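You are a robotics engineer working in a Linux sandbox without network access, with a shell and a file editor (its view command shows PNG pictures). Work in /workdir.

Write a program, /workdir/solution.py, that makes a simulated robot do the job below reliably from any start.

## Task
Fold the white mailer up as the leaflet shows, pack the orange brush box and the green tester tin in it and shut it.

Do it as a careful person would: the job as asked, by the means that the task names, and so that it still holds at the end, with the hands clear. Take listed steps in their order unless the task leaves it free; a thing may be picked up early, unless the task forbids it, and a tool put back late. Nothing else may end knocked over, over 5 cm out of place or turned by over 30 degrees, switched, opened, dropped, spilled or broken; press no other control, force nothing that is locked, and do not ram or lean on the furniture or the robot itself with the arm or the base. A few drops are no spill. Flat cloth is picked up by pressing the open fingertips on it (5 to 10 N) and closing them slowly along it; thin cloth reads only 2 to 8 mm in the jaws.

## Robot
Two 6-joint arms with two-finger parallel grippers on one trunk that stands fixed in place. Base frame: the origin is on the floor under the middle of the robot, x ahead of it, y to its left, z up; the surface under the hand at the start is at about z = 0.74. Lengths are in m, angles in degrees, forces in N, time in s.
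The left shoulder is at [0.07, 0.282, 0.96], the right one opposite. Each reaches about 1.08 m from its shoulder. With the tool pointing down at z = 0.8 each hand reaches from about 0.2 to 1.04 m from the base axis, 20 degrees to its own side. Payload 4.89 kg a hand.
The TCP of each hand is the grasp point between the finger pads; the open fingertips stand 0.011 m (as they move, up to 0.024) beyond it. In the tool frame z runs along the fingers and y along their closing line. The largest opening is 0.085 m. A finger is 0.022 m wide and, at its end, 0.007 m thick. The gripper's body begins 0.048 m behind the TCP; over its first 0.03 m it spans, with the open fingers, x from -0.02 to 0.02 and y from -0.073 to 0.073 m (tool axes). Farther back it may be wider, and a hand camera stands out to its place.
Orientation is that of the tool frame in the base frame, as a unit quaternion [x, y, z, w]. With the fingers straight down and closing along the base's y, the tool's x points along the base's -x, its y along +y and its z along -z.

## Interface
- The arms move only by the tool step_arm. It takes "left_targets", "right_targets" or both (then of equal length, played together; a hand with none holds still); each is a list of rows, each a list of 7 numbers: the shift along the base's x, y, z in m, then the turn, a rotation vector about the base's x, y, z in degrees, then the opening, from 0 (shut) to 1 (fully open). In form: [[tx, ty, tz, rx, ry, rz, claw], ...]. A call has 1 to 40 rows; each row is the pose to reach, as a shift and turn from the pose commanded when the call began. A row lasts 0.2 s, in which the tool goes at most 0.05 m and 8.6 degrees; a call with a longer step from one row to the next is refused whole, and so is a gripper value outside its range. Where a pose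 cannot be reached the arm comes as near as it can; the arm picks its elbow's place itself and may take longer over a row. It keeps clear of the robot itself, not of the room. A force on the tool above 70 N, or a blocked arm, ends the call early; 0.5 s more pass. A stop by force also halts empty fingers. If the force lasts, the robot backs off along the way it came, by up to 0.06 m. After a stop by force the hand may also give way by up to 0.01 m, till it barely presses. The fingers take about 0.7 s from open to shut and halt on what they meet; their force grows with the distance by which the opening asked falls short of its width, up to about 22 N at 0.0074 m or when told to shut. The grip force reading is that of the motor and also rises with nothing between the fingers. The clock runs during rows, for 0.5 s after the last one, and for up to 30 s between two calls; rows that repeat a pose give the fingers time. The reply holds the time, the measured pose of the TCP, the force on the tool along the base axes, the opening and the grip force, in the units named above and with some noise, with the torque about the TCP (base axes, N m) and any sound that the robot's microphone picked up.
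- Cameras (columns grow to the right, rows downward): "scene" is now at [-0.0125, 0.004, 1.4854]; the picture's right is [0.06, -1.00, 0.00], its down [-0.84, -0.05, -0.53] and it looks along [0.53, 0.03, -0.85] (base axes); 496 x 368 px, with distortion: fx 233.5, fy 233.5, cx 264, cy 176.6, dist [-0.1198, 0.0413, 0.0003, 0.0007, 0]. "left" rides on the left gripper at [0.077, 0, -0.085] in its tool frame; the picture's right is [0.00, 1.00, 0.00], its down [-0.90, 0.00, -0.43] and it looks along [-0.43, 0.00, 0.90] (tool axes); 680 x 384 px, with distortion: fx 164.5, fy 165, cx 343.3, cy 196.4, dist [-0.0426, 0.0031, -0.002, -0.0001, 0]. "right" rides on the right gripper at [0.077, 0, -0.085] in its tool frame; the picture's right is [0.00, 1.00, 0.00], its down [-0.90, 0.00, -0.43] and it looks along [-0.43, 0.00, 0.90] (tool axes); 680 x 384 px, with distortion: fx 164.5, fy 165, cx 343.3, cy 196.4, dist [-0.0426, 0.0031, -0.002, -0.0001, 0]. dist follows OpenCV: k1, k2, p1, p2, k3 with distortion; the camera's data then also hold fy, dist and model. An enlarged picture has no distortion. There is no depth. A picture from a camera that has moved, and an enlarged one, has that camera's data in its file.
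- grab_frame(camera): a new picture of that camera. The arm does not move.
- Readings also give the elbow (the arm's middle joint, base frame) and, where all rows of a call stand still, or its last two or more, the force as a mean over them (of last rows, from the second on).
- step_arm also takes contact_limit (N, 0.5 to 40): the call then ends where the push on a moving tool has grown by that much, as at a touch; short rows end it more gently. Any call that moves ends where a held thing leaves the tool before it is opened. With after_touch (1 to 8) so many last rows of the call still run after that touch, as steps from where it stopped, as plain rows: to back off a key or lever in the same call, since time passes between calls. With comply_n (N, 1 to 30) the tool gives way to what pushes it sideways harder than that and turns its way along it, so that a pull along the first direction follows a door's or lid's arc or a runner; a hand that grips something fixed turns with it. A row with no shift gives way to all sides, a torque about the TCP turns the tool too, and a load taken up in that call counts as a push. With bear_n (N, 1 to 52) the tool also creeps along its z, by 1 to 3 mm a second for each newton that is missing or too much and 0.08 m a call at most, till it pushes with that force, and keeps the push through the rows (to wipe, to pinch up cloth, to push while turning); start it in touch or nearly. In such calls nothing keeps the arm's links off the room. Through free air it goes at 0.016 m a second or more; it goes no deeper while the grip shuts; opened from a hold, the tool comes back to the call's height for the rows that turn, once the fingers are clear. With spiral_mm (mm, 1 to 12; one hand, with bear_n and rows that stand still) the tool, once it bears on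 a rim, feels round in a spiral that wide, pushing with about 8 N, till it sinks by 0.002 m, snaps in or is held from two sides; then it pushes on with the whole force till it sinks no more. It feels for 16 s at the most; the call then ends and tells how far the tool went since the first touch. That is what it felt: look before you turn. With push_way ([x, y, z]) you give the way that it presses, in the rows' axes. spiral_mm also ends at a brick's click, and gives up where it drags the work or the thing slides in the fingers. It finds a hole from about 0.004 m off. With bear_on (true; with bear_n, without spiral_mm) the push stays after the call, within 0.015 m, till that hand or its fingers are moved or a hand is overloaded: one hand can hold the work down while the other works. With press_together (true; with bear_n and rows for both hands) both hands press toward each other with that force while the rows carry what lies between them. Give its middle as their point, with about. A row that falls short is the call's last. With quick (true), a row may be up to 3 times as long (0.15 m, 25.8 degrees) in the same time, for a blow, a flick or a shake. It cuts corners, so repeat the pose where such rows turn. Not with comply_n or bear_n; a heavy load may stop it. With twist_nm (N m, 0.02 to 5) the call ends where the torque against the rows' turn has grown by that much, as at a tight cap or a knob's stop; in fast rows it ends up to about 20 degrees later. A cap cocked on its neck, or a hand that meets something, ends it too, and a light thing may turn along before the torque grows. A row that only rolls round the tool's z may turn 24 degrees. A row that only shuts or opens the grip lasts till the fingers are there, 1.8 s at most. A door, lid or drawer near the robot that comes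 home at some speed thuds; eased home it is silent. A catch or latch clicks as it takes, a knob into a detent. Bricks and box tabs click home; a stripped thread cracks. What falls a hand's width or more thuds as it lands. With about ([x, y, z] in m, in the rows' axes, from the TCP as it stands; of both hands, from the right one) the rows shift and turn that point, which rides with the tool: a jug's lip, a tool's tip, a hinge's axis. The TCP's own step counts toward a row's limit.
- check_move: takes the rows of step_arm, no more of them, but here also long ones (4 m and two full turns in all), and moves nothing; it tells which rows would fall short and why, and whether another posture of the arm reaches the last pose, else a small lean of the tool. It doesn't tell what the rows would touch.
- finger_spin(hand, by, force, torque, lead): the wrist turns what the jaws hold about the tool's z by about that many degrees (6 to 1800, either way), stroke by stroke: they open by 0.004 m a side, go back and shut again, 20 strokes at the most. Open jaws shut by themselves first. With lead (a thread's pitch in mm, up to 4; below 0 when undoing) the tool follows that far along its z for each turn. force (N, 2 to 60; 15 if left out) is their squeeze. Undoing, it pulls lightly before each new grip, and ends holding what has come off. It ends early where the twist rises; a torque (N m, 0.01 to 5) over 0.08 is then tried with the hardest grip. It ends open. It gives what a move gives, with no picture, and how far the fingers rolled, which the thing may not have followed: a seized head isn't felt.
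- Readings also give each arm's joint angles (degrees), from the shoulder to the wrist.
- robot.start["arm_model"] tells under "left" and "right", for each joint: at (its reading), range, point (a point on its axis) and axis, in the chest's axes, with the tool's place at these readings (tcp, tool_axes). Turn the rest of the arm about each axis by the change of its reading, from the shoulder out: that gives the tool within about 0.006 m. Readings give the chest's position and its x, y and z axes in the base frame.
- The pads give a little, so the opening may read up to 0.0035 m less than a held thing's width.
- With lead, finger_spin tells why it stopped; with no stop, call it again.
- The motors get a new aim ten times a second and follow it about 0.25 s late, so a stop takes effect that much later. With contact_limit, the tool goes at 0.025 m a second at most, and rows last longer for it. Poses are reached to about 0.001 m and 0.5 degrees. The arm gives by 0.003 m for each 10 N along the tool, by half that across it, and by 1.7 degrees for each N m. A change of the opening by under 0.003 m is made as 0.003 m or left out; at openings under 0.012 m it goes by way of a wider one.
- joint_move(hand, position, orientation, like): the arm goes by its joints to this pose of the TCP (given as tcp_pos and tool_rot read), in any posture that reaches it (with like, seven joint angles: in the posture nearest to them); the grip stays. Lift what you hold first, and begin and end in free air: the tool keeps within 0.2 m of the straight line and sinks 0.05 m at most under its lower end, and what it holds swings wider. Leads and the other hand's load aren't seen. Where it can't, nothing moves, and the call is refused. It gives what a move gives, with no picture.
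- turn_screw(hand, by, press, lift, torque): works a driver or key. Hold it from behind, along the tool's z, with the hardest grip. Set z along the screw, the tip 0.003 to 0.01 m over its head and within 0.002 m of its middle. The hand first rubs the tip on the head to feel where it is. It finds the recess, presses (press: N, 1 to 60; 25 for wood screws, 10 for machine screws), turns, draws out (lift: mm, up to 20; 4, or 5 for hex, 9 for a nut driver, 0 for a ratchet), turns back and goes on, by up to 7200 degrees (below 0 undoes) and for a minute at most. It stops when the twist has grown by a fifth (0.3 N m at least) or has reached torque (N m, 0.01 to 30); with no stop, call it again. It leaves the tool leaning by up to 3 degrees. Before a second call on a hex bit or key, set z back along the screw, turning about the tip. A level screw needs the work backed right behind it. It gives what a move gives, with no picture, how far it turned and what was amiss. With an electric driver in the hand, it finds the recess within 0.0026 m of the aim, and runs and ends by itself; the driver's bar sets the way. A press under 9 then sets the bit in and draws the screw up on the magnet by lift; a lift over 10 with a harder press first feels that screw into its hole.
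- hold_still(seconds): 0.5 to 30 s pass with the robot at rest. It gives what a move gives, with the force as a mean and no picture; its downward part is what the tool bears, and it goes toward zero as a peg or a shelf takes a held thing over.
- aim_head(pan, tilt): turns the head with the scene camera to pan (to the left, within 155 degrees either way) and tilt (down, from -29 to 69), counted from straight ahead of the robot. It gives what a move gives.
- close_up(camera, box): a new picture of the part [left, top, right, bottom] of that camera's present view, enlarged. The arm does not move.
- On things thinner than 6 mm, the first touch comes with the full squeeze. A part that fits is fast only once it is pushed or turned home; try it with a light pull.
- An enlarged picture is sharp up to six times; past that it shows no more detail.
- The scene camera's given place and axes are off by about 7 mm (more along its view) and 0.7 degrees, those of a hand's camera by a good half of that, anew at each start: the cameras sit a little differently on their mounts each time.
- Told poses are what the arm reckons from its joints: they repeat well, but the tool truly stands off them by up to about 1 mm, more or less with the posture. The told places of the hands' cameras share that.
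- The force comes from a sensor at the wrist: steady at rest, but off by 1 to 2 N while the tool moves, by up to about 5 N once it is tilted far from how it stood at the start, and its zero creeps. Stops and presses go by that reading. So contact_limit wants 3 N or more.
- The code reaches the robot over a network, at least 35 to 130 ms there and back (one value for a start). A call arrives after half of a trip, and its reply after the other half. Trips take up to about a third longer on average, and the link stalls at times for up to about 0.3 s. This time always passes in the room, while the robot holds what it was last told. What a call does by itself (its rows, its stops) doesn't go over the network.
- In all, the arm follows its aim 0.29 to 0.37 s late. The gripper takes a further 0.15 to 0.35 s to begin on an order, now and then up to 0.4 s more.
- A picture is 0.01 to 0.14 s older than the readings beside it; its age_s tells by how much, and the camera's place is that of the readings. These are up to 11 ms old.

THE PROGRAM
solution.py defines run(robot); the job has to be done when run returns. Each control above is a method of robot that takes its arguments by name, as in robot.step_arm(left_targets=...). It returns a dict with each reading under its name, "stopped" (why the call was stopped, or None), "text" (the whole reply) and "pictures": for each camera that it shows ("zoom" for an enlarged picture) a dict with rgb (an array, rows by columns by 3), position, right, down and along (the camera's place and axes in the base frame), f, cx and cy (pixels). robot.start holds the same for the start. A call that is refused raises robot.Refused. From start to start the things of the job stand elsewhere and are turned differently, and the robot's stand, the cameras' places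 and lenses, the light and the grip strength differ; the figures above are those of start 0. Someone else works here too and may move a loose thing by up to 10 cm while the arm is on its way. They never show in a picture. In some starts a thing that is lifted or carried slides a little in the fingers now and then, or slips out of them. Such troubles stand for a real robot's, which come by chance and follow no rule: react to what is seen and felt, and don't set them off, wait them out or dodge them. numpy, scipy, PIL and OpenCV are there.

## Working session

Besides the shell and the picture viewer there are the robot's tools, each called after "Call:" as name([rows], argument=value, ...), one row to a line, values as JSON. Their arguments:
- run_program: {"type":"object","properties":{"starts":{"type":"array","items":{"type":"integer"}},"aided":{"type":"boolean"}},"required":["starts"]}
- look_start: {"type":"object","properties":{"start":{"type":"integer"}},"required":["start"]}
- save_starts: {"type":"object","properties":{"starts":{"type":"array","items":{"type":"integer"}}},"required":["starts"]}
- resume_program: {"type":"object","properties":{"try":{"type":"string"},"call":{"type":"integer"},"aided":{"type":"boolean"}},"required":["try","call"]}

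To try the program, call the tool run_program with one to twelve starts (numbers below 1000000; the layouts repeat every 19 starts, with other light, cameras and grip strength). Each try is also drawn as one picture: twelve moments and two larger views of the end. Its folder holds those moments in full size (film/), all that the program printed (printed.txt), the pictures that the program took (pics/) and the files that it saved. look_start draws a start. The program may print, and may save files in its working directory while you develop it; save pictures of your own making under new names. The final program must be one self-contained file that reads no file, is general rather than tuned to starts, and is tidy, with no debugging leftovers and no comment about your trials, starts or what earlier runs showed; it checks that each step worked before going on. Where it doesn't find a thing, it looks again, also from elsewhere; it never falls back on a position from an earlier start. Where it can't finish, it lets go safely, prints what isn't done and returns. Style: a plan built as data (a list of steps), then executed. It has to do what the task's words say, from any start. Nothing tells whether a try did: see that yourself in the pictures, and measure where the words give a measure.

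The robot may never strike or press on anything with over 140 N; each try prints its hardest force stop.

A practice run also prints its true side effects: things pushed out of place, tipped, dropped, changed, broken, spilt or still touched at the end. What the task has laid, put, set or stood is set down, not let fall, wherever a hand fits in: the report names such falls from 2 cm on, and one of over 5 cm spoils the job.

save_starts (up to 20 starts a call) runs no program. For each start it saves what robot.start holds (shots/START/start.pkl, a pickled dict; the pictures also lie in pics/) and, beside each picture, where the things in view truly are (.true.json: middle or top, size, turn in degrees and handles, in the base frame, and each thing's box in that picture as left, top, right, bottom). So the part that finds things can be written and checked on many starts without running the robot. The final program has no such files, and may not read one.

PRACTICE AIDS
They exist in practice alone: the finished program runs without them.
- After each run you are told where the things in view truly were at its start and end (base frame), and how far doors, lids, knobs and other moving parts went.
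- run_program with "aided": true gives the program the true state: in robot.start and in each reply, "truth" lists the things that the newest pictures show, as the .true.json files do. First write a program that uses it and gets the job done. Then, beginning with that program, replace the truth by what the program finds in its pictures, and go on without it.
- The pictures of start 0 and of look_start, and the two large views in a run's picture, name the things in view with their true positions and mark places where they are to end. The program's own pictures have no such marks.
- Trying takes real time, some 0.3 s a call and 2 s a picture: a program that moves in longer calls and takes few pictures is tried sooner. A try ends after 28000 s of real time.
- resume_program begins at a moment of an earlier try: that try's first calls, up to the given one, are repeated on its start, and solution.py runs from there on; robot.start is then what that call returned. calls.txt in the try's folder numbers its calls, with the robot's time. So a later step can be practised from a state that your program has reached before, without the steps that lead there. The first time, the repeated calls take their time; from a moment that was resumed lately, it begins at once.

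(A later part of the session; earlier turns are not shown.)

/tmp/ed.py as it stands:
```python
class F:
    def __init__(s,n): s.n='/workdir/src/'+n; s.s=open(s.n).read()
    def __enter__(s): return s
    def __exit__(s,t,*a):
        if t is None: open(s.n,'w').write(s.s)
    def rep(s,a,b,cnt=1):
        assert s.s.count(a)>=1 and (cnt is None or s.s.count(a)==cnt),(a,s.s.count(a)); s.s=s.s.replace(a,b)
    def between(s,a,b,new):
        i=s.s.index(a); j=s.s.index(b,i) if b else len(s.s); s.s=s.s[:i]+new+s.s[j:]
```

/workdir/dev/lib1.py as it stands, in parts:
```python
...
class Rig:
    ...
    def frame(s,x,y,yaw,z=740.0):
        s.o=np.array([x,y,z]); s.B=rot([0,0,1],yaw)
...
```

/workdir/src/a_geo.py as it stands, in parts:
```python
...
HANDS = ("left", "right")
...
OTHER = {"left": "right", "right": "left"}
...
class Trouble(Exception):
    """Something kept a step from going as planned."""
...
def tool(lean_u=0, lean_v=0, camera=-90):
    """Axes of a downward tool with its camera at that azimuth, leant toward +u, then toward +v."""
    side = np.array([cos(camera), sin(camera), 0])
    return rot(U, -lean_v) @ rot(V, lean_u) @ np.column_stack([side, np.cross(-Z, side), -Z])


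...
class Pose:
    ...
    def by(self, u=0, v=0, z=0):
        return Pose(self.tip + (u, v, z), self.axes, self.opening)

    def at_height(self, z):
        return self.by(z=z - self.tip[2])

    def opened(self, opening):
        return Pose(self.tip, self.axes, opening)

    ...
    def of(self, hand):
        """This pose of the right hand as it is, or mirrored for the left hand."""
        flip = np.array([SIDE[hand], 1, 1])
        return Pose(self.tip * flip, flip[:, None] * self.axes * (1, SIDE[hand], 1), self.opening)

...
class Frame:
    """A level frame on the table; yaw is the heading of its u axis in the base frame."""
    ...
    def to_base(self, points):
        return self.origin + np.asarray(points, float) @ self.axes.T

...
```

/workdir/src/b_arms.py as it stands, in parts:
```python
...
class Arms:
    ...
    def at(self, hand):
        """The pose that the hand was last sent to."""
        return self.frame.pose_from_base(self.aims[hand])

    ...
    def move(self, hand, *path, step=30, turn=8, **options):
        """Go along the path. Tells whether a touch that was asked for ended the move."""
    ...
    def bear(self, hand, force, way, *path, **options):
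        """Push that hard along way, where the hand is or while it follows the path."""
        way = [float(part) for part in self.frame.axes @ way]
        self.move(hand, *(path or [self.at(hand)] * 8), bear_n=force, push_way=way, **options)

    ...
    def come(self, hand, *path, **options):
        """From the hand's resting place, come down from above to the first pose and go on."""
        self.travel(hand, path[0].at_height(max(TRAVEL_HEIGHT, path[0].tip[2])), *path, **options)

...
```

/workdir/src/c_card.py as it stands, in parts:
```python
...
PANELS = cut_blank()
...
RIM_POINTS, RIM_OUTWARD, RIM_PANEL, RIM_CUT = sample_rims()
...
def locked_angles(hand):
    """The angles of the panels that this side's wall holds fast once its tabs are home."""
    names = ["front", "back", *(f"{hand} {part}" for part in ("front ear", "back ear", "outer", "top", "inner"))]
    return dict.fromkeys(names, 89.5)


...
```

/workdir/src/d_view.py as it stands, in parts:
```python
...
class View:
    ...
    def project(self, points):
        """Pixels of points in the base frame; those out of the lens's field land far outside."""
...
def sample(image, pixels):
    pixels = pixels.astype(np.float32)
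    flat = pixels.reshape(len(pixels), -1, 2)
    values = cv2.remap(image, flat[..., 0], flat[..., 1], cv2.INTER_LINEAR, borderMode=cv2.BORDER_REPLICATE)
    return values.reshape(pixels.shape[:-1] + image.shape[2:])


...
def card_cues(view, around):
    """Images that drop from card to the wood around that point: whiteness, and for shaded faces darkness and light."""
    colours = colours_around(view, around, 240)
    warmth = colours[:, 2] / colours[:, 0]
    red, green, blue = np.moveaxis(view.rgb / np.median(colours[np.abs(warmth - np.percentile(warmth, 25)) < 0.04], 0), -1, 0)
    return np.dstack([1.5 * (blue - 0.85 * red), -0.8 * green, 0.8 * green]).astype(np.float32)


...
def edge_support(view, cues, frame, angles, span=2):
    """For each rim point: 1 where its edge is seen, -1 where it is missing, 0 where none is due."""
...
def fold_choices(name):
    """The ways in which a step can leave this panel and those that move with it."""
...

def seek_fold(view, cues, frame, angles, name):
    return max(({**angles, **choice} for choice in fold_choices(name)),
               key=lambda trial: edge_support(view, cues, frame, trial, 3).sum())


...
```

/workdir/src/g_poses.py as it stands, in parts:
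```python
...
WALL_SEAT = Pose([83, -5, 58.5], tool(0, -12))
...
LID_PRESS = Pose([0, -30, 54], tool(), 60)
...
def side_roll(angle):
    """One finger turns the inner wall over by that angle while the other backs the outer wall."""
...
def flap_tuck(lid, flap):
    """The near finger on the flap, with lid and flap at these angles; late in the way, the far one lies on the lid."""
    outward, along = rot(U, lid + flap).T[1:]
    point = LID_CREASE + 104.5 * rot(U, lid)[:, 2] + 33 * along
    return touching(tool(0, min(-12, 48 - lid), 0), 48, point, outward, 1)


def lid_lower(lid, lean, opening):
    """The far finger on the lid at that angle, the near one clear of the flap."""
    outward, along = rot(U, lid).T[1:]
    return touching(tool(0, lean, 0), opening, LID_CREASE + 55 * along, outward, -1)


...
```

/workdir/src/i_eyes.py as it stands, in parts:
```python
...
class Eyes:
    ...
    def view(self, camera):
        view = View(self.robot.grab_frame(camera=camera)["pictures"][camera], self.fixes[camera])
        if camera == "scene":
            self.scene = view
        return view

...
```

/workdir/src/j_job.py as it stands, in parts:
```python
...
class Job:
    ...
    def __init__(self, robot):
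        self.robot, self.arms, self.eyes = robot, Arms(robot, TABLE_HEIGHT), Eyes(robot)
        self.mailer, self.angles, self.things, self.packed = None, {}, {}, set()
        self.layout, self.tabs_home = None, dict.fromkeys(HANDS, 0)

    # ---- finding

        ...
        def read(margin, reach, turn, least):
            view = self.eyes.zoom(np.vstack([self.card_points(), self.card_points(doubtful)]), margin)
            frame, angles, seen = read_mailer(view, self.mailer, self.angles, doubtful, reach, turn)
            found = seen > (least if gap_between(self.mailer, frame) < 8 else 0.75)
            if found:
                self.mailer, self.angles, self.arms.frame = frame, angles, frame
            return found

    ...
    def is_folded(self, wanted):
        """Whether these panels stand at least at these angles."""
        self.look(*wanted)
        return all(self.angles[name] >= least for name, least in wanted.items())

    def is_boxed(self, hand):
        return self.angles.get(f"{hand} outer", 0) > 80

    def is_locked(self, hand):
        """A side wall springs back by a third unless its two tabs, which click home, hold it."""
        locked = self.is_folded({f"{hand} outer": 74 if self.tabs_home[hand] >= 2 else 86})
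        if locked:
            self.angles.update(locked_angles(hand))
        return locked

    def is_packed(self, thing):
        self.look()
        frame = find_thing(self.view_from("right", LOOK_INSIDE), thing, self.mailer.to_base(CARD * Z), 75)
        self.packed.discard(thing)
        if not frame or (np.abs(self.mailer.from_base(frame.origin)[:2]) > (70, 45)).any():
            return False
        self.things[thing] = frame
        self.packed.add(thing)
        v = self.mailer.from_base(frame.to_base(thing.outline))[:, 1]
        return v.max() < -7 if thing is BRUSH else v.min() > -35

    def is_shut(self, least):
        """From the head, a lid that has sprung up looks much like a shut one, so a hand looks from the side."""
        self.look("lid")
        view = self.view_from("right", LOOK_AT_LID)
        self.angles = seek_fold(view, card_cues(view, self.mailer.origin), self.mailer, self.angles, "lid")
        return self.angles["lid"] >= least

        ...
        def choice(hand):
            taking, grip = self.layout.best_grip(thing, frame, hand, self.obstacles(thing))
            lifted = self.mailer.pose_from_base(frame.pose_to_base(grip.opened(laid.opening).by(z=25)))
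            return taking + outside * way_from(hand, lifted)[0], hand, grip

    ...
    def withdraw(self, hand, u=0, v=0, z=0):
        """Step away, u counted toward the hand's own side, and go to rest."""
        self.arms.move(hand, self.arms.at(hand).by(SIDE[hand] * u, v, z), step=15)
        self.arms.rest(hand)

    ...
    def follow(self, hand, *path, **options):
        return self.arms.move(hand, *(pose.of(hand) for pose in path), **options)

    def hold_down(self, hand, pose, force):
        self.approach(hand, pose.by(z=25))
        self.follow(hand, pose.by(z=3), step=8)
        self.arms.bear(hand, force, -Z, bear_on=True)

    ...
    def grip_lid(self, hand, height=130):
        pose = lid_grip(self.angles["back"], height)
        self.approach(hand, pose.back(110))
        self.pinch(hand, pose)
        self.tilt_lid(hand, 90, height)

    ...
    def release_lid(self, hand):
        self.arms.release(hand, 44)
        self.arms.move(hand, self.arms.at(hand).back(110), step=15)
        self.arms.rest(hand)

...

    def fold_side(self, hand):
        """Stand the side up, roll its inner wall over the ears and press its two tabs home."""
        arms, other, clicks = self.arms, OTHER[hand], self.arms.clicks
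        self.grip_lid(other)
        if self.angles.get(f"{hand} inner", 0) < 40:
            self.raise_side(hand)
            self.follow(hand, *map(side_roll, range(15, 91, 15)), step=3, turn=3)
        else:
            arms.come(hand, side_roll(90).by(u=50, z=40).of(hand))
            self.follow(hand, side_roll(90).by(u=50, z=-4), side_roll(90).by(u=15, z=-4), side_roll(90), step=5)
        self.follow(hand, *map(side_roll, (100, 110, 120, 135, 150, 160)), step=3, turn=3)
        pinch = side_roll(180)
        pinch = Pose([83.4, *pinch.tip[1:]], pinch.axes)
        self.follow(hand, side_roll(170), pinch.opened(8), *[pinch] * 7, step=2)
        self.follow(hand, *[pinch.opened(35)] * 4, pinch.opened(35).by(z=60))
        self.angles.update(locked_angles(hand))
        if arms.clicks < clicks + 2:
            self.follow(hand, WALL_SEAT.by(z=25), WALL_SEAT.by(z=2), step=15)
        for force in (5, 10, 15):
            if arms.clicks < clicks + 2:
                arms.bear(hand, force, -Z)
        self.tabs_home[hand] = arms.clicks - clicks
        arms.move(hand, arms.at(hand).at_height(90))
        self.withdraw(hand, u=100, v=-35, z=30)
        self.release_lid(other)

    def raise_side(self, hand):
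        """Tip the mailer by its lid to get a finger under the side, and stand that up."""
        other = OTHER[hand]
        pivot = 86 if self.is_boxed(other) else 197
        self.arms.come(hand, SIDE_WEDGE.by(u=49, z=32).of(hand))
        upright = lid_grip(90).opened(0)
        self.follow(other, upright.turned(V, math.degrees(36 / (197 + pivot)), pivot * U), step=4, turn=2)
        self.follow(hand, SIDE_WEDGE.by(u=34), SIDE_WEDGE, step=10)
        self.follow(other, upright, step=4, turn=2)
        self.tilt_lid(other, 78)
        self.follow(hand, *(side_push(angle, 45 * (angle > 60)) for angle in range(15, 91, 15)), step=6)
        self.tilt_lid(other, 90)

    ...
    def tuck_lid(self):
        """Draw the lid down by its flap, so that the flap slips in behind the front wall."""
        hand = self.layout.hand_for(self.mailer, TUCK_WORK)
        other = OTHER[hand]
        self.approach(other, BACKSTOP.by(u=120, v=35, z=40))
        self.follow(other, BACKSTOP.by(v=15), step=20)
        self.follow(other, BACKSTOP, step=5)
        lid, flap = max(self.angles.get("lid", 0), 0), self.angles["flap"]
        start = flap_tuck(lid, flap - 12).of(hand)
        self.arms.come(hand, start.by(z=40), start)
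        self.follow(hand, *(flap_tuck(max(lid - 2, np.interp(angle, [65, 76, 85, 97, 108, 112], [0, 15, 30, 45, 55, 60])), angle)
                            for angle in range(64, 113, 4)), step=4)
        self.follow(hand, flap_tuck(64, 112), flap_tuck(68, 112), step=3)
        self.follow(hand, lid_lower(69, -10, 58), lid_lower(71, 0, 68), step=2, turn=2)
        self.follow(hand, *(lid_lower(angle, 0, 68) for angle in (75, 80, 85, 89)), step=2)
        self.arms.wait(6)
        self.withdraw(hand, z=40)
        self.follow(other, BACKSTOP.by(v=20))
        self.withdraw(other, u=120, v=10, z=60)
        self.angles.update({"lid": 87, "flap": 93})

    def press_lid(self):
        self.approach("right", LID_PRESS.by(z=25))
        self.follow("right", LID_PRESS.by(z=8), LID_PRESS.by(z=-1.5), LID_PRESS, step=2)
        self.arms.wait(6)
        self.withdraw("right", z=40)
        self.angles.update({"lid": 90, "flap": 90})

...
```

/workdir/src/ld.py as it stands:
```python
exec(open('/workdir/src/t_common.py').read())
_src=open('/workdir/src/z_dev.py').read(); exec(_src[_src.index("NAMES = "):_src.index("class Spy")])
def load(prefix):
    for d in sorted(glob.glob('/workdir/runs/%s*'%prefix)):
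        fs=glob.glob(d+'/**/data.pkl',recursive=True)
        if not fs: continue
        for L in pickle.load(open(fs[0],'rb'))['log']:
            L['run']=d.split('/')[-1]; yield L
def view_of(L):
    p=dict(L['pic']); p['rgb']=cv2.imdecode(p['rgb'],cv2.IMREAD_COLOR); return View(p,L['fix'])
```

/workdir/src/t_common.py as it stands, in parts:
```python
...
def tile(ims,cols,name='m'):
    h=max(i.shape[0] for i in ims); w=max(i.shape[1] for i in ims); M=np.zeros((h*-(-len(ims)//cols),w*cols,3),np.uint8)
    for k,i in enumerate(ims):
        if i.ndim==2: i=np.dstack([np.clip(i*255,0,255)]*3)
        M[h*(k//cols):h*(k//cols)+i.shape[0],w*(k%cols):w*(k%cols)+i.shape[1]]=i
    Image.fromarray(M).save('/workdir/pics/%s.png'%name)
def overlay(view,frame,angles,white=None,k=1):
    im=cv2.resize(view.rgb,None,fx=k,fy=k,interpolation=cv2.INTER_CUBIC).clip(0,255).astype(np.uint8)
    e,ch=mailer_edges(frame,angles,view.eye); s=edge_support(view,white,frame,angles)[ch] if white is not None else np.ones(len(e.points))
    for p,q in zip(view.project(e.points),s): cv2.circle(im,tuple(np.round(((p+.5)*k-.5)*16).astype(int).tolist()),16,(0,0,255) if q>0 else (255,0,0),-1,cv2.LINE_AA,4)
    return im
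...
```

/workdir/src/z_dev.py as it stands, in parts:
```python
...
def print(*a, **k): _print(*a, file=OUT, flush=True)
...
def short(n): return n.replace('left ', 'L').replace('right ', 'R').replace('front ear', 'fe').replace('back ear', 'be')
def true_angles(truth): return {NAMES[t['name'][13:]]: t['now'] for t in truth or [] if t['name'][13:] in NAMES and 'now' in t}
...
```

View /workdir/pics/m.png

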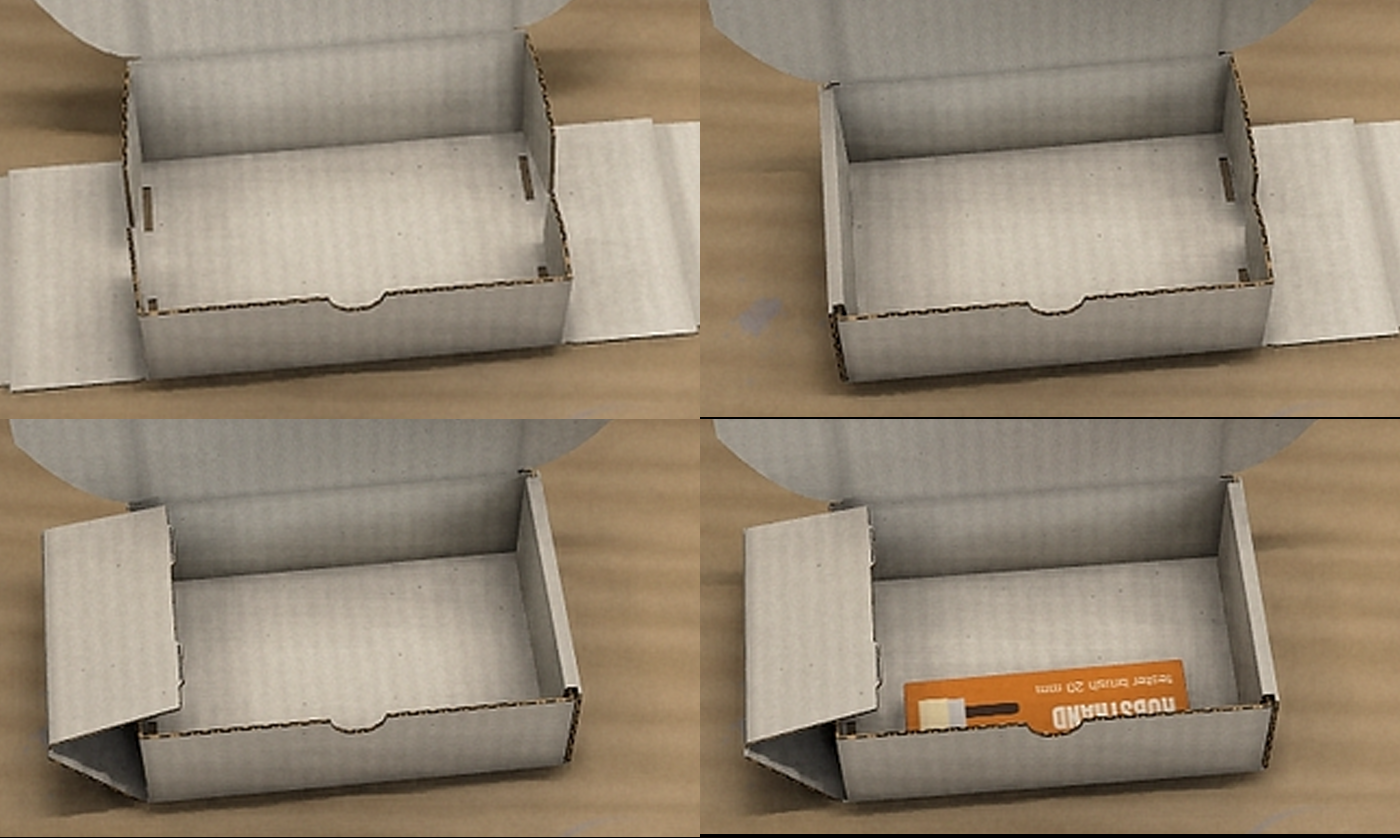

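```bash
cd /workdir/src; cat > t33.py <<'E'
exec(open('ld.py').read())
for L in load('063_start63'):
    if L['n'] in (201,203,206,232,233,237): print(L['n'],{short(k):round(x,1) for k,x in true_angles(L['truth']).items() if 'right' not in k})
for L in load('063_start62'):
    if 'left side' in L['tag'] : print(L['n'],{short(k):round(x,1) for k,x in true_angles(L['truth']).items() if 'right' not in k})
E
python3 t33.py; cd ../runs; for d in 06[0-3]_*; do echo -n "$d: "; grep heard $d/log.txt | while read a b; do n=${a#!}; echo -n "[$b @$(grep -E "^$n " $d/trace.txt 2>/dev/null | grep -oE "fold_side:[0-9]+" | head -1)$(grep -E "^$n " $d/trace.txt 2>/dev/null| awk '{print $3}')] "; done; echo; done | sed 's/heard: //g; s/fold_side://g'
```

```text
201 {'Linner': -0.0, 'Lwing': 1.3, 'Ltop': -0.0}
203 {'Linner': -0.0, 'Lwing': 1.3, 'Ltop': -0.0}
206 {'flap': 1.1, 'lid': 0.7, 'back': 74.3, 'Lwing': 1.3, 'front': 87.2}
232 {'Lwing': 1.2, 'Ltop': 73.4}
233 {'Lwing': 1.2, 'Ltop': 73.4}
237 {'Lwing': 1.2, 'flap': 0.3, 'Ltop': 73.4, 'lid': 1.5, 'Lbe': 89.5, 'Louter': 89.6, 'Linner': 104.9, 'Lfe': 89.5, 'back': 88.7}
204 {'Linner': 0.3, 'Lwing': 1.4, 'Ltop': -0.4, 'Lfe': 88.1, 'Louter': 0.1}
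205 {'Linner': 0.3, 'Lwing': 1.4, 'Ltop': -0.4, 'Lfe': 88.1, 'Louter': 0.1}
206 {'Linner': 0.3, 'Lwing': 1.4, 'Ltop': -0.4, 'Lfe': 88.1, 'Louter': 0.1}
208 {'flap': 0.8, 'lid': 0.6, 'back': 75.9, 'Lwing': 1.4, 'front': 87.7, 'Linner': 0.3}
235 {'Lwing': 1.3, 'Ltop': 88.4, 'Lfe': 89.4, 'Louter': 89.5, 'Linner': 90.8}
060_start0: [click, click @] [click, click @] 
060_start3: [click, click @] [click, click @] 
060_start5: 
061_start21: [click, click @1640l] [click, click @1640r] 
061_start22: [click, click @1640l] [click, click @1640r] 
061_start24: [click, click @1640l] [click, click @1640r] 
061_start25: [click, click @1640l] [click, click @1640r] 
061_start26: [click, click @1640l] [click, click @1640r] 
061_start28: 
061_start31: [click, click @1640l] [click, click @1633r] 
061_start32: [click, click @1640l] [click, click @1640r] 
061_start33: [click, click @1633l] [click, click @1640r] 
061_start34: [click, click @1640l] [click, click @1640r] 
061_start35: [click, click @1640l] [click, click @1640r] 
061_start37: [click, click @1640l] [click, click @1640r] 
062_start58: [click, click @1678l] [click, click @1678r] 
062_start61: [click, click @1678l] [click, click @1678r] 
062_start64: [click, click @1671l] [click, click @1678r] 
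062_start65: [click, click @1678l] [click, click @1678r] 
062_start66: 
062_start67: [click, click @1678l] [click, click @1678r] 
062_start68: 
062_start69: [click, click @1678l] [click, click @1678r] 
062_start70: [click, click @1678l] [click, click @1678r] 
062_start72: [click, click @1678l] [click, click @1678r] 
062_start73: [click, click @1678l] [click, click @1678r] 
062_start74: [click, click @1678l] [click, click @1678r] [thud, thud @l] 
063_start59: [click, click @1727l] [click, click @1727r] 
063_start60: [click, click @1727l] [click, click @1727r] 
063_start62: [click, click @1727l] [click, click @1727r] 
063_start63: [click, click @1727r] 
063_start66: [click, click @1727l] [click, click @1727r] 
063_start68: [click, click @1727l] [click, click @1727r] 
063_start71: [click, click @1727l] [click, click @1727r] 
063_start72: [click, click @1727l] [click, click @1727r] 
063_start74: [click, click @1727l] [click, click @1727r] 
063_start75: [click, click @1727l] [click, click @1727r] 
```

```bash
cd /workdir/src; cat > t34.py <<'E'
exec(open('ld.py').read())
import sys
ims=[]
for pre in sys.argv[1:]:
  for L in load(pre):
    if 'is_shut' in L['who'] and L['camera']=='right':
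        v=view_of(L); F=Frame(*L['mailer']); w=card_cues(v,F.origin); A=L['angles']; T=L['known'].get('lid')
        sc=[(edge_support(v,w,F,{**A,**c},3),c) for c in fold_choices('lid')]
        best=max(sc,key=lambda s:s[0].sum()); lid=RIM_PANEL==list(PANELS).index('lid')
        near=min(sc,key=lambda s:abs(s[1]['lid']-T)+.01*abs(s[1]['flap']-L['known']['flap']))
        print(L['run'],L['n'],'true',T,'best',best[1]['lid'],'sum %.0f n %d share %.2f'%(best[0].sum(),(best[0]!=0).sum(),np.mean(best[0][best[0]!=0]>0)),'lid %.0f/%d'%(best[0][lid].sum(),(best[0][lid]!=0).sum()),'| near sum %.0f lid %.0f/%d'%(near[0].sum(),near[0][lid].sum(),(near[0][lid]!=0).sum()))
        if L['run'] in('063_start63','063_start62'): ims.append(overlay(v,F,{**A,**best[1]},w,1))
tile(ims[:6],2)
E
python3 t34.py 063 062
```

```text
063_start59 386 true 87.3 best 90 sum 115 n 140 share 0.90 lid 27/27 | near sum 108 lid 30/40
063_start59 397 true 90.1 best 90 sum 117 n 140 share 0.91 lid 25/27 | near sum 117 lid 25/27
063_start60 377 true 88.8 best 90 sum 115 n 139 share 0.91 lid 27/27 | near sum 115 lid 27/27
063_start60 388 true 90.9 best 87 sum 113 n 143 share 0.90 lid 39/42 | near sum 110 lid 27/27
063_start62 382 true 88.2 best 90 sum 116 n 139 share 0.94 lid 27/27 | near sum 113 lid 33/41
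063_start62 393 true 91.0 best 90 sum 113 n 139 share 0.94 lid 25/27 | near sum 113 lid 25/27
063_start63 380 true 14.0 best 18 sum 97 n 219 share 0.75 lid 7/17 | near sum 35 lid 12/19
063_start63 394 true 17.5 best 21 sum 111 n 219 share 0.78 lid 8/18 | near sum 38 lid 12/17
063_start63 415 true 41.9 best 90 sum 78 n 141 share 0.80 lid 25/27 | near sum 53 lid 30/46
063_start63 427 true 42.1 best 90 sum 71 n 141 share 0.77 lid 25/27 | near sum 45 lid 27/46
063_start66 383 true 89.0 best 90 sum 119 n 141 share 0.92 lid 27/27 | near sum 119 lid 27/27
063_start66 394 true 91.1 best 90 sum 115 n 141 share 0.91 lid 25/27 | near sum 115 lid 25/27
063_start68 374 true 87.3 best 90 sum 118 n 138 share 0.93 lid 27/27 | near sum 117 lid 36/44
063_start68 385 true 90.3 best 90 sum 116 n 138 share 0.93 lid 25/27 | near sum 116 lid 25/27
063_start71 385 true 88.5 best 90 sum 115 n 140 share 0.91 lid 27/27 | near sum 115 lid 27/27
063_start71 396 true 90.9 best 87 sum 108 n 142 share 0.89 lid 36/42 | near sum 106 lid 25/27
063_start72 390 true 88.7 best 87 sum 116 n 143 share 0.91 lid 38/40 | near sum 115 lid 27/27
063_start72 401 true 90.8 best 87 sum 117 n 144 share 0.92 lid 38/40 | near sum 113 lid 25/27
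063_start74 378 true 88.4 best 90 sum 114 n 140 share 0.92 lid 27/27 | near sum 111 lid 35/41
063_start74 389 true 91.2 best 87 sum 108 n 145 share 0.88 lid 36/41 | near sum 108 lid 25/27
063_start75 384 true 86.9 best 87 sum 108 n 143 share 0.89 lid 37/40 | near sum 108 lid 37/40
063_start75 395 true 90.4 best 87 sum 96 n 142 share 0.85 lid 38/40 | near sum 93 lid 25/27
062_start58 366 true 87.4 best 90 sum 114 n 139 share 0.92 lid 27/27 | near sum 110 lid 33/40
062_start58 377 true 90.9 best 87 sum 112 n 143 share 0.91 lid 37/40 | near sum 110 lid 25/27
062_start61 377 true 87.9 best 90 sum 90 n 141 share 0.80 lid 27/27 | near sum 89 lid 36/41
062_start61 388 true 90.4 best 87 sum 92 n 145 share 0.80 lid 37/40 | near sum 89 lid 25/27
062_start64 374 true 88.9 best 90 sum 117 n 141 share 0.92 lid 27/27 | near sum 117 lid 27/27
062_start64 385 true 90.7 best 87 sum 115 n 145 share 0.90 lid 38/40 | near sum 113 lid 25/27
062_start65 363 true 88.4 best 90 sum 114 n 137 share 0.94 lid 27/27 | near sum 113 lid 37/42
062_start65 374 true 91.1 best 87 sum 118 n 141 share 0.94 lid 38/42 | near sum 111 lid 25/27
062_start67 387 true 87.5 best 90 sum 123 n 141 share 0.95 lid 27/27 | near sum 122 lid 37/40
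062_start67 398 true 91.0 best 87 sum 117 n 143 share 0.92 lid 38/40 | near sum 113 lid 25/27
062_start69 387 true 88.6 best 90 sum 112 n 139 share 0.94 lid 27/27 | near sum 112 lid 27/27
062_start69 398 true 90.6 best 90 sum 104 n 139 share 0.91 lid 25/27 | near sum 104 lid 25/27
062_start70 376 true 88.2 best 90 sum 80 n 139 share 0.76 lid 27/27 | near sum 78 lid 35/41
062_start70 387 true 90.3 best 87 sum 77 n 143 share 0.73 lid 38/41 | near sum 74 lid 25/27
062_start73 399 true 87.4 best 90 sum 111 n 141 share 0.90 lid 27/27 | near sum 107 lid 35/40
062_start73 410 true 91.2 best 87 sum 102 n 143 share 0.85 lid 38/40 | near sum 100 lid 25/27
```

View /workdir/pics/m.png

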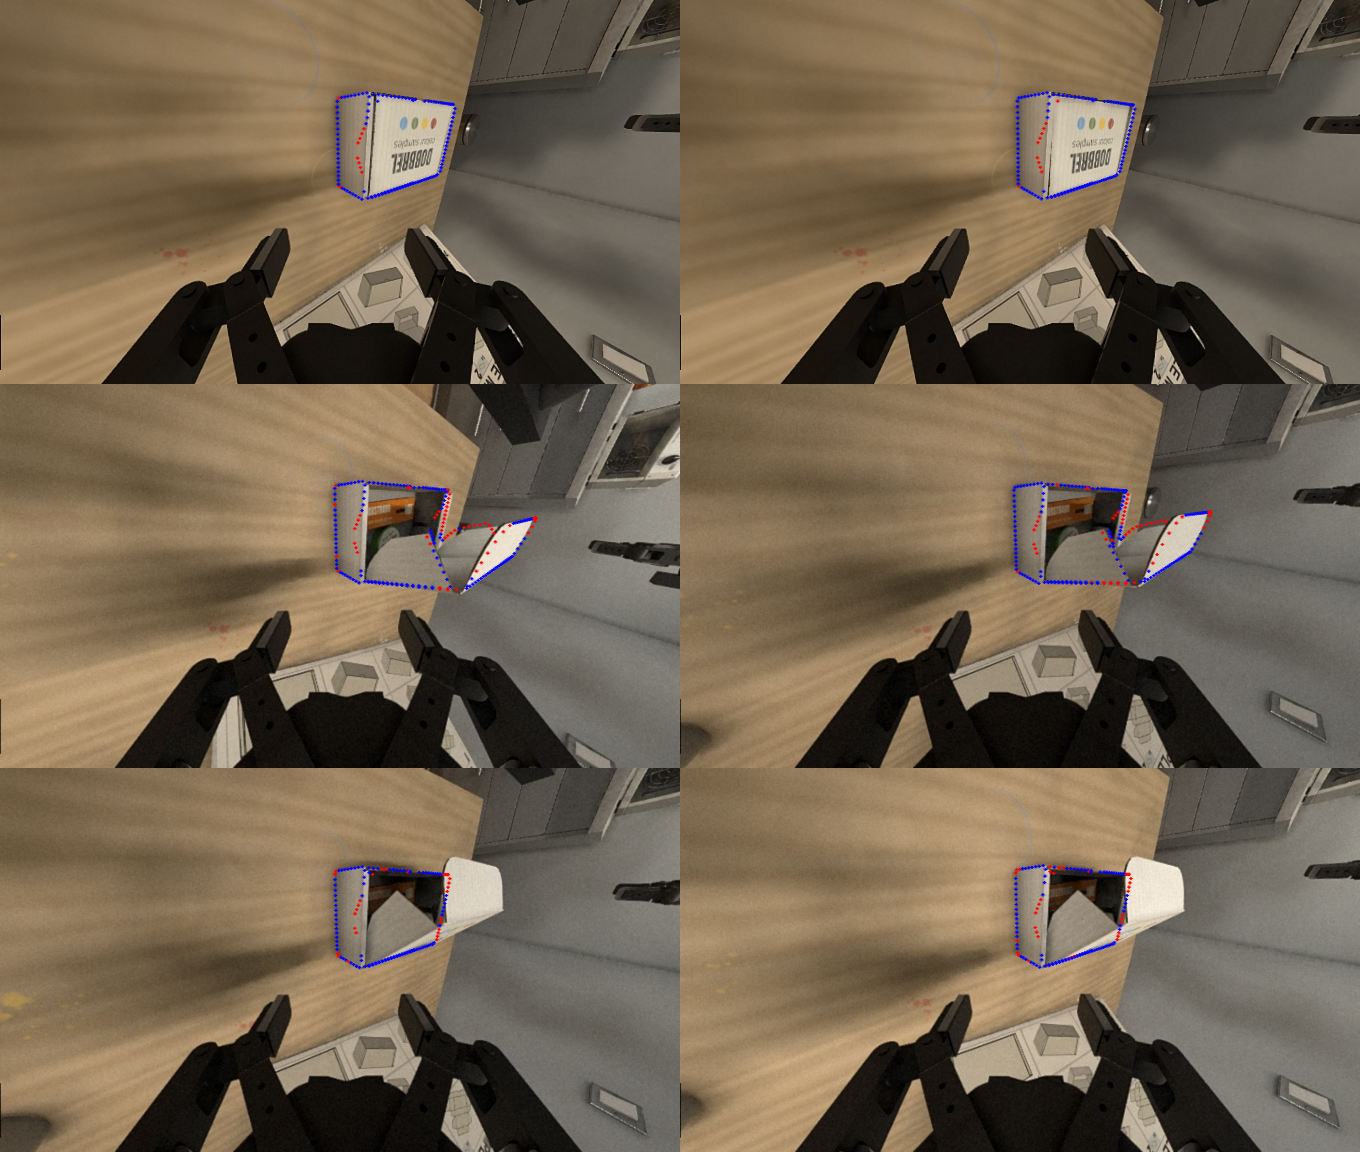

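```bash
cd /workdir/src; cat > t35.py <<'E'
exec(open('ld.py').read())
import sys
P=np.array([[u,-43,55] for u in range(-66,67,6) if abs(u)>14]+[[68,v,55] for v in range(-43,20,6)],float)
for pre in sys.argv[1:]:
  for L in load(pre):
    if 'is_shut' in L['who'] and L['camera']=='right':
        v=view_of(L); F=Frame(*L['mailer']); w=card_cues(v,F.origin); T=L['known'].get('lid')
        s=sample(w,v.project(F.to_base(P)))
        print(L['run'][4:],T,'light',np.percentile(s[:,2],[0,10,25,50]),'white',np.percentile(s[:,0],[0,10,25,50]))
E
python3 t35.py 063 062 061 | cut -c6- | awk 'NR%2==0 || $2<80'
```

```text
59 90.1 light [1.3  1.33 1.36 1.36] white [1.17 1.2  1.21 1.24]
60 90.9 light [1.06 1.16 1.19 1.23] white [0.93 1.05 1.09 1.16]
62 91.0 light [1.16 1.23 1.23 1.27] white [1.07 1.08 1.09 1.13]
63 14.0 light [0.11 0.19 0.22 0.36] white [-0.55 -0.01  0.04  0.18]
63 17.5 light [0.11 0.17 0.2  0.33] white [-0.5  -0.17  0.02  0.13]
63 41.9 light [0.   0.03 0.06 0.12] white [-0.16 -0.04 -0.01  0.03]
63 42.1 light [0.   0.01 0.06 0.12] white [-0.28 -0.14 -0.01  0.02]
66 91.1 light [1.15 1.2  1.2  1.22] white [1.03 1.05 1.06 1.08]
68 90.3 light [1.2  1.21 1.23 1.25] white [1.1  1.11 1.13 1.15]
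71 90.9 light [1.06 1.09 1.1  1.11] white [0.95 0.98 1.   1.  ]
72 90.8 light [1.11 1.13 1.15 1.23] white [0.99 1.02 1.04 1.13]
74 91.2 light [1.12 1.19 1.2  1.22] white [1.02 1.03 1.05 1.06]
75 90.4 light [1.21 1.22 1.22 1.25] white [1.07 1.08 1.11 1.16]
58 90.9 light [1.18 1.19 1.2  1.21] white [1.06 1.07 1.09 1.1 ]
61 90.4 light [1.15 1.19 1.2  1.2 ] white [1.03 1.04 1.05 1.06]
64 90.7 light [1.05 1.11 1.16 1.22] white [0.98 1.   1.03 1.07]
65 91.1 light [1.1  1.15 1.15 1.16] white [1.   1.02 1.03 1.05]
67 91.0 light [1.19 1.21 1.21 1.23] white [1.1  1.11 1.12 1.14]
69 90.6 light [1.13 1.2  1.2  1.21] white [1.03 1.08 1.08 1.1 ]
70 90.3 light [1.15 1.18 1.18 1.21] white [1.05 1.07 1.08 1.12]
73 91.2 light [1.13 1.19 1.2  1.21] white [1.02 1.04 1.06 1.08]
21 90.3 light [1.15 1.17 1.18 1.19] white [1.07 1.08 1.1  1.12]
22 90.4 light [1.13 1.17 1.2  1.22] white [1.08 1.1  1.13 1.17]
24 91.4 light [1.07 1.14 1.16 1.25] white [0.96 1.01 1.05 1.16]
25 90.0 light [1.21 1.22 1.22 1.24] white [1.11 1.12 1.14 1.16]
26 90.5 light [1.11 1.17 1.19 1.23] white [0.95 1.01 1.05 1.1 ]
33 91.1 light [1.05 1.1  1.1  1.12] white [0.96 0.99 1.   1.02]
35 90.3 light [1.23 1.24 1.25 1.29] white [1.12 1.14 1.15 1.19]
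37 90.9 light [1.11 1.16 1.17 1.21] white [1.04 1.06 1.08 1.11]
```

```bash
cd /workdir/runs; grep -hE "^1[34] #" 06[123]_*/log.txt | awk '{print $1,$9,$10,$11}' | grep -oE "^1[34]|F[0-9]+" | paste - - | sort | uniq -c; grep tuck_lid 063_start63/trace.txt | head -12; echo; grep tuck_lid 063_start62/trace.txt; grep -E "fold_side:172[01]|fold_side:1717" 063_start62/trace.txt; grep -B1 -A1 STOP 063_start62/log.txt
```

```text
      1 13	F3
     17 13	F4
      6 13	F5
      1 13	F6
      1 13	F63
      8 14	F1
     10 14	F2
      8 14	F3
362 877 l 7 [-10.3  78.7  31.7] 0.0 F [-0.1  2.2 -0.8] o [-0.2 -0.3  0.4]  tuck_lid:1772
363 878 l 3 [-9.6 63.6 31.6] 0.0 F [ 0.2  1.6 -0.6] o [-0.3 -0.3  0.6]  tuck_lid:1773
365 891 r 40 [ -0.3 -21.   88. ] 49.9 F [-0.6  0.1  8.4] o [ 1.   1.3 -0.6]  tuck_lid:1777
366 892 r 2 [ -0.2 -20.7  83.1] 49.1 F [ 0.2 -1.3 11. ] o [ 1.1  1.3 -0.6]  tuck_lid:1777
367 894 r 6 [ -0.2 -22.4  78.5] 48.8 F [ 4.1  0.5 24.7] o [ 0.9  1.1 -0.4]  tuck_lid:1779
368 898 r 10 [ -0.9 -29.7  87.8] 67.9 F [ 4.8 -1.6 35.6] o [ 0.7  1.4 -0.9]  tuck_lid:1780
369 902 r 10 [ -1.6 -31.1  85.1] 71.4 F [ 6.2 -5.5 62.1] o [ 0.6  1.4 -0.7]  tuck_lid:1781
371 909 r 3 [ -0.  -37.5  95.1] 67.9 F [-0.9 -0.5  0.8] o [ 0.1  0.9 -0.8]  tuck_lid:1783 withdraw:1546
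373 914 l 1 [-10.   84.   31.6] 0.0 F [ 0.4  1.4 -0.8] o [-0.6 -0.   0.6]  tuck_lid:1784
374 916 l 9 [-130.1   94.    91.3] 0.0 F [ 1.   1.6 -0.6] o [-0.7 -0.   0.4]  tuck_lid:1785 withdraw:1546
399 976 l 7 [-10.2  78.7  32.3] 0.0 F [-1.1  1.5 -0.2] o [-0.3 -0.3  0.4]  tuck_lid:1772
400 977 l 3 [-10.3  63.8  32.2] 0.0 F [-0.3  1.7 -0.2] o [-0.6 -0.5  0.5]  tuck_lid:1773

366 916 l 7 [-9.8 78.9 31.8] 0.0 F [-2.6 -3.9 -0.3] o [-0.2 -0.   0.2]  tuck_lid:1772
367 917 l 3 [-10.3  64.2  31.7] 0.0 F [-2.1 -3.4 -0.3] o [-0.3  0.2  0.3]  tuck_lid:1773
369 931 r 40 [  0.  -20.9  85.1] 47.1 F [ 1.2 -1.5  1.5] o [-1.7 -2.7 -0.6]  tuck_lid:1777
370 932 r 2 [ -0.1 -20.9  79.3] 47.7 F [ 0.6 -1.9  1.5] o [-1.7 -2.8 -0.5]  tuck_lid:1777
371 934 r 6 [  0.  -23.7  69. ] 47.7 F [0.6 0.2 0.5] o [-1.9 -2.8 -0.1]  tuck_lid:1779
372 937 r 10 [  0.4 -33.7  72.9] 66.9 F [-0.2  1.   2. ] o [-1.8 -3.5 -0.7]  tuck_lid:1780
373 941 r 10 [  0.4 -37.4  56.3] 69.5 F [1.  0.  0.7] o [-1.6 -3.7 -0.3]  tuck_lid:1781
375 949 r 3 [  0.6 -37.3  95.7] 69.5 F [ 0.  -0.1 -0.7] o [-1.7 -3.8 -0.5]  tuck_lid:1783 withdraw:1546
377 954 l 1 [-9.8 83.8 31.9] 0.0 F [-2.  -4.  -0.5] o [ 0.5 -0.6 -0.4]  tuck_lid:1784
378 956 l 9 [-129.9   93.9   92.2] 0.0 F [-2.3 -4.  -0.5] o [ 0.2 -0.5 -0.5]  tuck_lid:1785 withdraw:1546
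220 549 l 19 [-75.6  -2.9  15. ] 20.7 F [-0.1 -0.7  2.5] o [-0.2 -0.9 -1.7] STOP fold_side:1717
221 550 l 1 [-75.7  -2.9  15.1] 21.3 F [ 0.2 -0.4  1.5] o [-0.9 -1.3 -1.1]  fold_side:1717
222 552 l 12 [-82.3  -2.9  13.2] 9.1 F [-0.1 -0.6  1.3] o [-0.8 -2.1 -0.8] STOP fold_side:1720
223 555 l 9 [-83.6  -3.   10.7] 6.5 F [-1.2 -1.   0.2] o [ 1.1 -1.2 -0.7]  fold_side:1720
224 557 l 6 [-83.8  -3.2  70.5] 35.2 F [ 0.5 -0.5  0.4] o [-0.4 -2.3 -0.5]  fold_side:1721
252 624 r 19 [75.9 -2.7 14.7] 22.0 F [-0.7 -0.6  0.1] o [-1.4 -3.1  0.8]  fold_side:1717
253 628 r 12 [83.2 -2.4 14.4] 6.5 F [-1.8 -2.4  9.1] o [-2.1 -3.2  2.3]  fold_side:1720
254 630 r 6 [83.7 -2.7 69.7] 35.2 F [ 0.2  1.1 -1.6] o [-2.  -3.7  1.1]  fold_side:1721
5 #203 502s fold in the right ears ok F3@200 Lbe 86 back 75
  !220 STOP stopped in row 19 (left hand): the held thing left the tool; the comma ['fold_side', 'spy_follow', 'follow', 'move']
  !222 STOP stopped in row 5 (left hand): the held thing left the tool; the comman ['fold_side', 'spy_follow', 'follow', 'move']
  !227 heard: click, click
```

```bash
cd /workdir/src; cat > /tmp/e1.py <<'E'
exec(open('/tmp/ed.py').read())
with F('j_job.py') as f:
    f.between('    def fold_side(self, hand):','    def raise_side(self, hand):','''    def fold_side(self, hand):
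        """Stand the side up, roll its inner wall over the ears and press its two tabs home."""
        arms, pinch = self.arms, WALL_PINCH.by(v=next(self.pinch_places[hand]))
        self.grip_lid(OTHER[hand])
        clicks = arms.clicks - self.tabs_home[hand] * self.is_boxed(hand)
        if self.is_boxed(hand):
            arms.come(hand, pinch.opened(35).by(u=100, v=-35, z=110).of(hand), pinch.opened(35).by(z=60).of(hand))
            self.ease(hand, pinch.opened(35), pinch.opened(20), step=4)
        else:
            self.roll_side(hand)
            pinch = WALL_PINCH
        self.follow(hand, pinch.opened(8), *[pinch] * 7, step=2)
        self.follow(hand, *[pinch.opened(35)] * 4, pinch.opened(35).by(z=60))
        self.angles.update(locked_angles(hand))
        if arms.clicks < clicks + 2:
            self.follow(hand, WALL_SEAT.by(z=25), WALL_SEAT.by(z=2), step=15)
        for force in (5, 10, 15):
            if arms.clicks < clicks + 2:
                arms.bear(hand, force, -Z)
        self.tabs_home[hand] = arms.clicks - clicks
        arms.move(hand, arms.at(hand).at_height(90))
        self.withdraw(hand, u=100, v=-35, z=30)
        self.release_lid(OTHER[hand])

    def roll_side(self, hand):
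        """Turn the inner wall over, from flat or from where it has sprung back to."""
        if self.angles.get(f"{hand} inner", 0) < 40:
            self.raise_side(hand)
            self.follow(hand, *map(side_roll, range(15, 91, 15)), step=3, turn=3)
        else:
            self.arms.come(hand, side_roll(90).by(u=50, z=40).of(hand))
            self.follow(hand, side_roll(90).by(u=50, z=-4), side_roll(90).by(u=15, z=-4), side_roll(90), step=5)
        self.follow(hand, *map(side_roll, (100, 110, 120, 135, 150, 160)), step=3, turn=3)
        self.follow(hand, side_roll(170), step=2)

''')
    f.between('    def is_locked(self, hand):','    def is_packed(self, thing):','''    def is_locked(self, hand):
        """A side wall may stand by friction alone; it is fast only when its two tabs have clicked home."""
        locked = self.is_folded({f"{hand} outer": 74}) and self.tabs_home[hand] >= 2
        if locked:
            self.angles.update(locked_angles(hand))
        return locked

''')
    f.rep('''        self.layout, self.tabs_home = None, dict.fromkeys(HANDS, 0)
''','''        self.layout, self.tabs_home = None, dict.fromkeys(HANDS, 0)
        self.pinch_places = {hand: cycle((0, -17, 10)) for hand in HANDS}
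''')
    f.rep('''    def hold_down(self, hand, pose, force):''','''    def ease(self, hand, *path, **options):
        """Follow a path on which nothing should resist much."""
        if self.follow(hand, *path, contact_limit=12, **options):
            raise Trouble(f"something is in the way of the {hand} hand")

    def hold_down(self, hand, pose, force):''')
    f.rep('''        self.angles = seek_fold(view, card_cues(view, self.mailer.origin), self.mailer, self.angles, "lid")
''','''        cues = card_cues(view, self.mailer.origin)
        most = 90 if is_covered(view, cues, self.mailer) else 66
        self.angles = seek_fold(view, cues, self.mailer, self.angles, "lid", most)
''')
    f.rep('''        self.follow(hand, *(flap_tuck(max(lid - 2, np.interp(angle, [65, 76, 85, 97, 108, 112], [0, 15, 30, 45, 55, 60])), angle)
                            for angle in range(64, 113, 4)), step=4)
        self.follow(hand, flap_tuck(64, 112), flap_tuck(68, 112), step=3)
        self.follow(hand, lid_lower(69, -10, 58), lid_lower(71, 0, 68), step=2, turn=2)
        self.follow(hand, *(lid_lower(angle, 0, 68) for angle in (75, 80, 85, 89)), step=2)
''','''        flaps = np.arange(64, 113, 4)
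        lids = np.maximum(lid - 2, np.interp(flaps, [65, 76, 85, 97, 108, 112], [0, 15, 30, 45, 55, 60]))
        self.ease(hand, *map(flap_tuck, lids, flaps), step=4)
        self.ease(hand, flap_tuck(64, 112), flap_tuck(68, 112), step=3)
        self.ease(hand, lid_lower(69, -10, 58), lid_lower(71, 0, 68), step=2, turn=2)
        self.ease(hand, *(lid_lower(angle, 0, 68) for angle in (75, 80, 85, 89)), step=2)
''')
    f.rep('''LID_PRESS.by(z=-1.5), LID_PRESS, step=2)''','''LID_PRESS.by(z=-1.5), LID_PRESS, step=2, contact_limit=15)''')
with F('d_view.py') as f:
    f.rep('''def seek_fold(view, cues, frame, angles, name):
    return max(({**angles, **choice} for choice in fold_choices(name)),
               key=lambda trial: edge_support(view, cues, frame, trial, 3).sum())
''','''def seek_fold(view, cues, frame, angles, name, most=180):
    return max(({**angles, **choice} for choice in fold_choices(name) if choice[name] <= most),
               key=lambda trial: edge_support(view, cues, frame, trial, 3).sum())


def is_covered(view, cues, frame):
    """Whether the mailer's top is light along its front and its right side, where an open one shows its dark inside."""
    strips = [[u, -43, 55] for u in range(-66, 67, 6)] + [[68, v, 55] for v in range(-43, 20, 6)]
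    return np.percentile(sample(cues, view.project(frame.to_base(strips)))[:, 2], 25) > 0.65
''')
E
python3 /tmp/e1.py; sed -n 1,30p a_geo.py; cat build.py x1.py x2.py; python3 - <<'E'
exec(open('/workdir/src/ld.py').read())
for a in (160,170,180): p=side_roll(a); print(a,p.tip,p.opening)
print(side_roll(180).axes, tool(0,-10))
E
```

```text
"""Folds the white mailer, packs the brush box and the tester tin in it, and shuts it.

Lengths are in mm, angles in degrees, forces in N. Work on the mailer is written in its own
frame: the origin is on the table under the middle of its floor, u points to its right as seen
from its front, v toward its lid and z up.
"""
import math
from collections import namedtuple
from functools import partial
from itertools import product

import cv2
import numpy as np
from scipy import ndimage
from scipy.spatial.transform import Rotation

HANDS = ("left", "right")
SIDE = {"left": -1, "right": 1}
OTHER = {"left": "right", "right": "left"}
U, V, Z = np.eye(3)


class Trouble(Exception):
    """Something kept a step from going as planned."""


# ---------------------------------------------------------------- geometry

def unit(vector):
    vector = np.asarray(vector, float)
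#!/usr/bin/env python3
"""build.py [final] | [cheat] [last=N] [from=RUNPREFIX:STEP] [extra=file]"""
import sys,glob,pickle,py_compile
a=dict((x.split('=')+[True])[:2] for x in sys.argv[1:])
src=''.join(open(f).read() for f in sorted(glob.glob('/workdir/src/[a-p]_*.py')))
if 'final' not in a:
    res=None
    if 'from' in a:
        r,k=a['from'].split(':'); d=glob.glob('/workdir/runs/'+r+'*')[0]; D=pickle.load(open(glob.glob(d+'/**/data.pkl',recursive=True)[0],'rb'))
        n,S=D['states'][int(k)]; res=(int(k),S,D['blob']); print(d,'call',n)
    src+='\nCHEAT=%s; LAST=%s; SNAP=%s\nRESUME=%s\n'%('cheat' in a,a.get('last',99),a.get('snap',()),repr(res).replace('np.float64','float'))+open('/workdir/src/z_dev.py').read()
    if 'extra' in a: src+=open(a['extra']).read()
open('/workdir/solution.py','w').write(src); py_compile.compile('/workdir/solution.py',doraise=True); print(src.count('\n'),'lines')
def run(robot):
    spy,job,_=setup(robot); a=job.arms; job.look()
    def snap(t):
        job.eyes.zoom(job.mailer.to_base([[-60,170,30]]),130); T={t['name']:t for t in spy.truth}
        print(t,[(n[13:],job.mailer.from_base(np.array(T[n]['centre'])*1000)) for n in ('white mailer tuck flap','white mailer left lid wing','white mailer left inner wall') if n in T],a.felt('left').tip)
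    grip = job.grip_front("right")
    a.come("left", LID_WEDGE.by(u=95, v=10, z=50).of("left"))
    job.follow("right", grip.turned(V, 14, 197 * U), step=4, turn=2); snap('tilt')
    job.follow("left", LID_WEDGE.by(u=80, v=8), LID_WEDGE, step=10); snap('in')
    job.follow("right", grip, step=4, turn=2); snap('down')
    job.release_front('right'); snap('free')

def run(robot):
    arms = Arms(robot, 740); res = []
    for h in HANDS: arms.rest(h)
    poses = dict(side=SIDE_WEDGE.by(u=49, z=32), push60=side_push(60), roll150=side_roll(150), earf=ear_push(-1, -25).by(u=35, z=10), earb=ear_push(1, 150),
                 lidg=lid_grip(85).back(110), wing0=wing_push(-25).by(u=70, z=30), wing172=wing_push(172), fgrip=front_grip(85).by(u=100, v=-40, z=110),
                 fgrip0=front_grip(85), edge=FRONT_EDGE, floor=FLOOR_HOLD, tuck=flap_tuck(62, 108), inside=LOOK_INSIDE, brush=BEHIND_BRUSH.by(v=-60, z=90))
    for name, P in poses.items():
        for h in HANDS:
            for y, yaw in ((0, -90), (130, -60), (-130, -120), (130, -120), (-130, -60)):
                for high in (0, 1):
                    Q = P.of(h); Q = Q.at_height(235) if high else Q
                    rows = [Frame(x, y, yaw, 740).pose_to_base(Q) for x in range(560, 239, -10)]
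                    rows = [rows[0].at_height(975)] + rows
                    r = robot.check_move(**{h + '_targets': arms.targets(h, rows)})
                    res.append((name, h, y, yaw, high, [(p.tcp, p.axes) for p in rows], r['text']))
    pickle.dump(res, open('check.pkl', 'wb'))
160 [75.88 -3.   14.74] 22.23000265413704
170 [79.66 -3.   12.07] 14.677360856357566
180 [83.6 -3.  10.8] 6.799999999999997
[[ 0.   -1.    0.  ]
 [-0.98 -0.    0.17]
 [-0.17 -0.   -0.98]] [[ 0.   -1.    0.  ]
 [-0.98 -0.    0.17]
 [-0.17 -0.   -0.98]]
```

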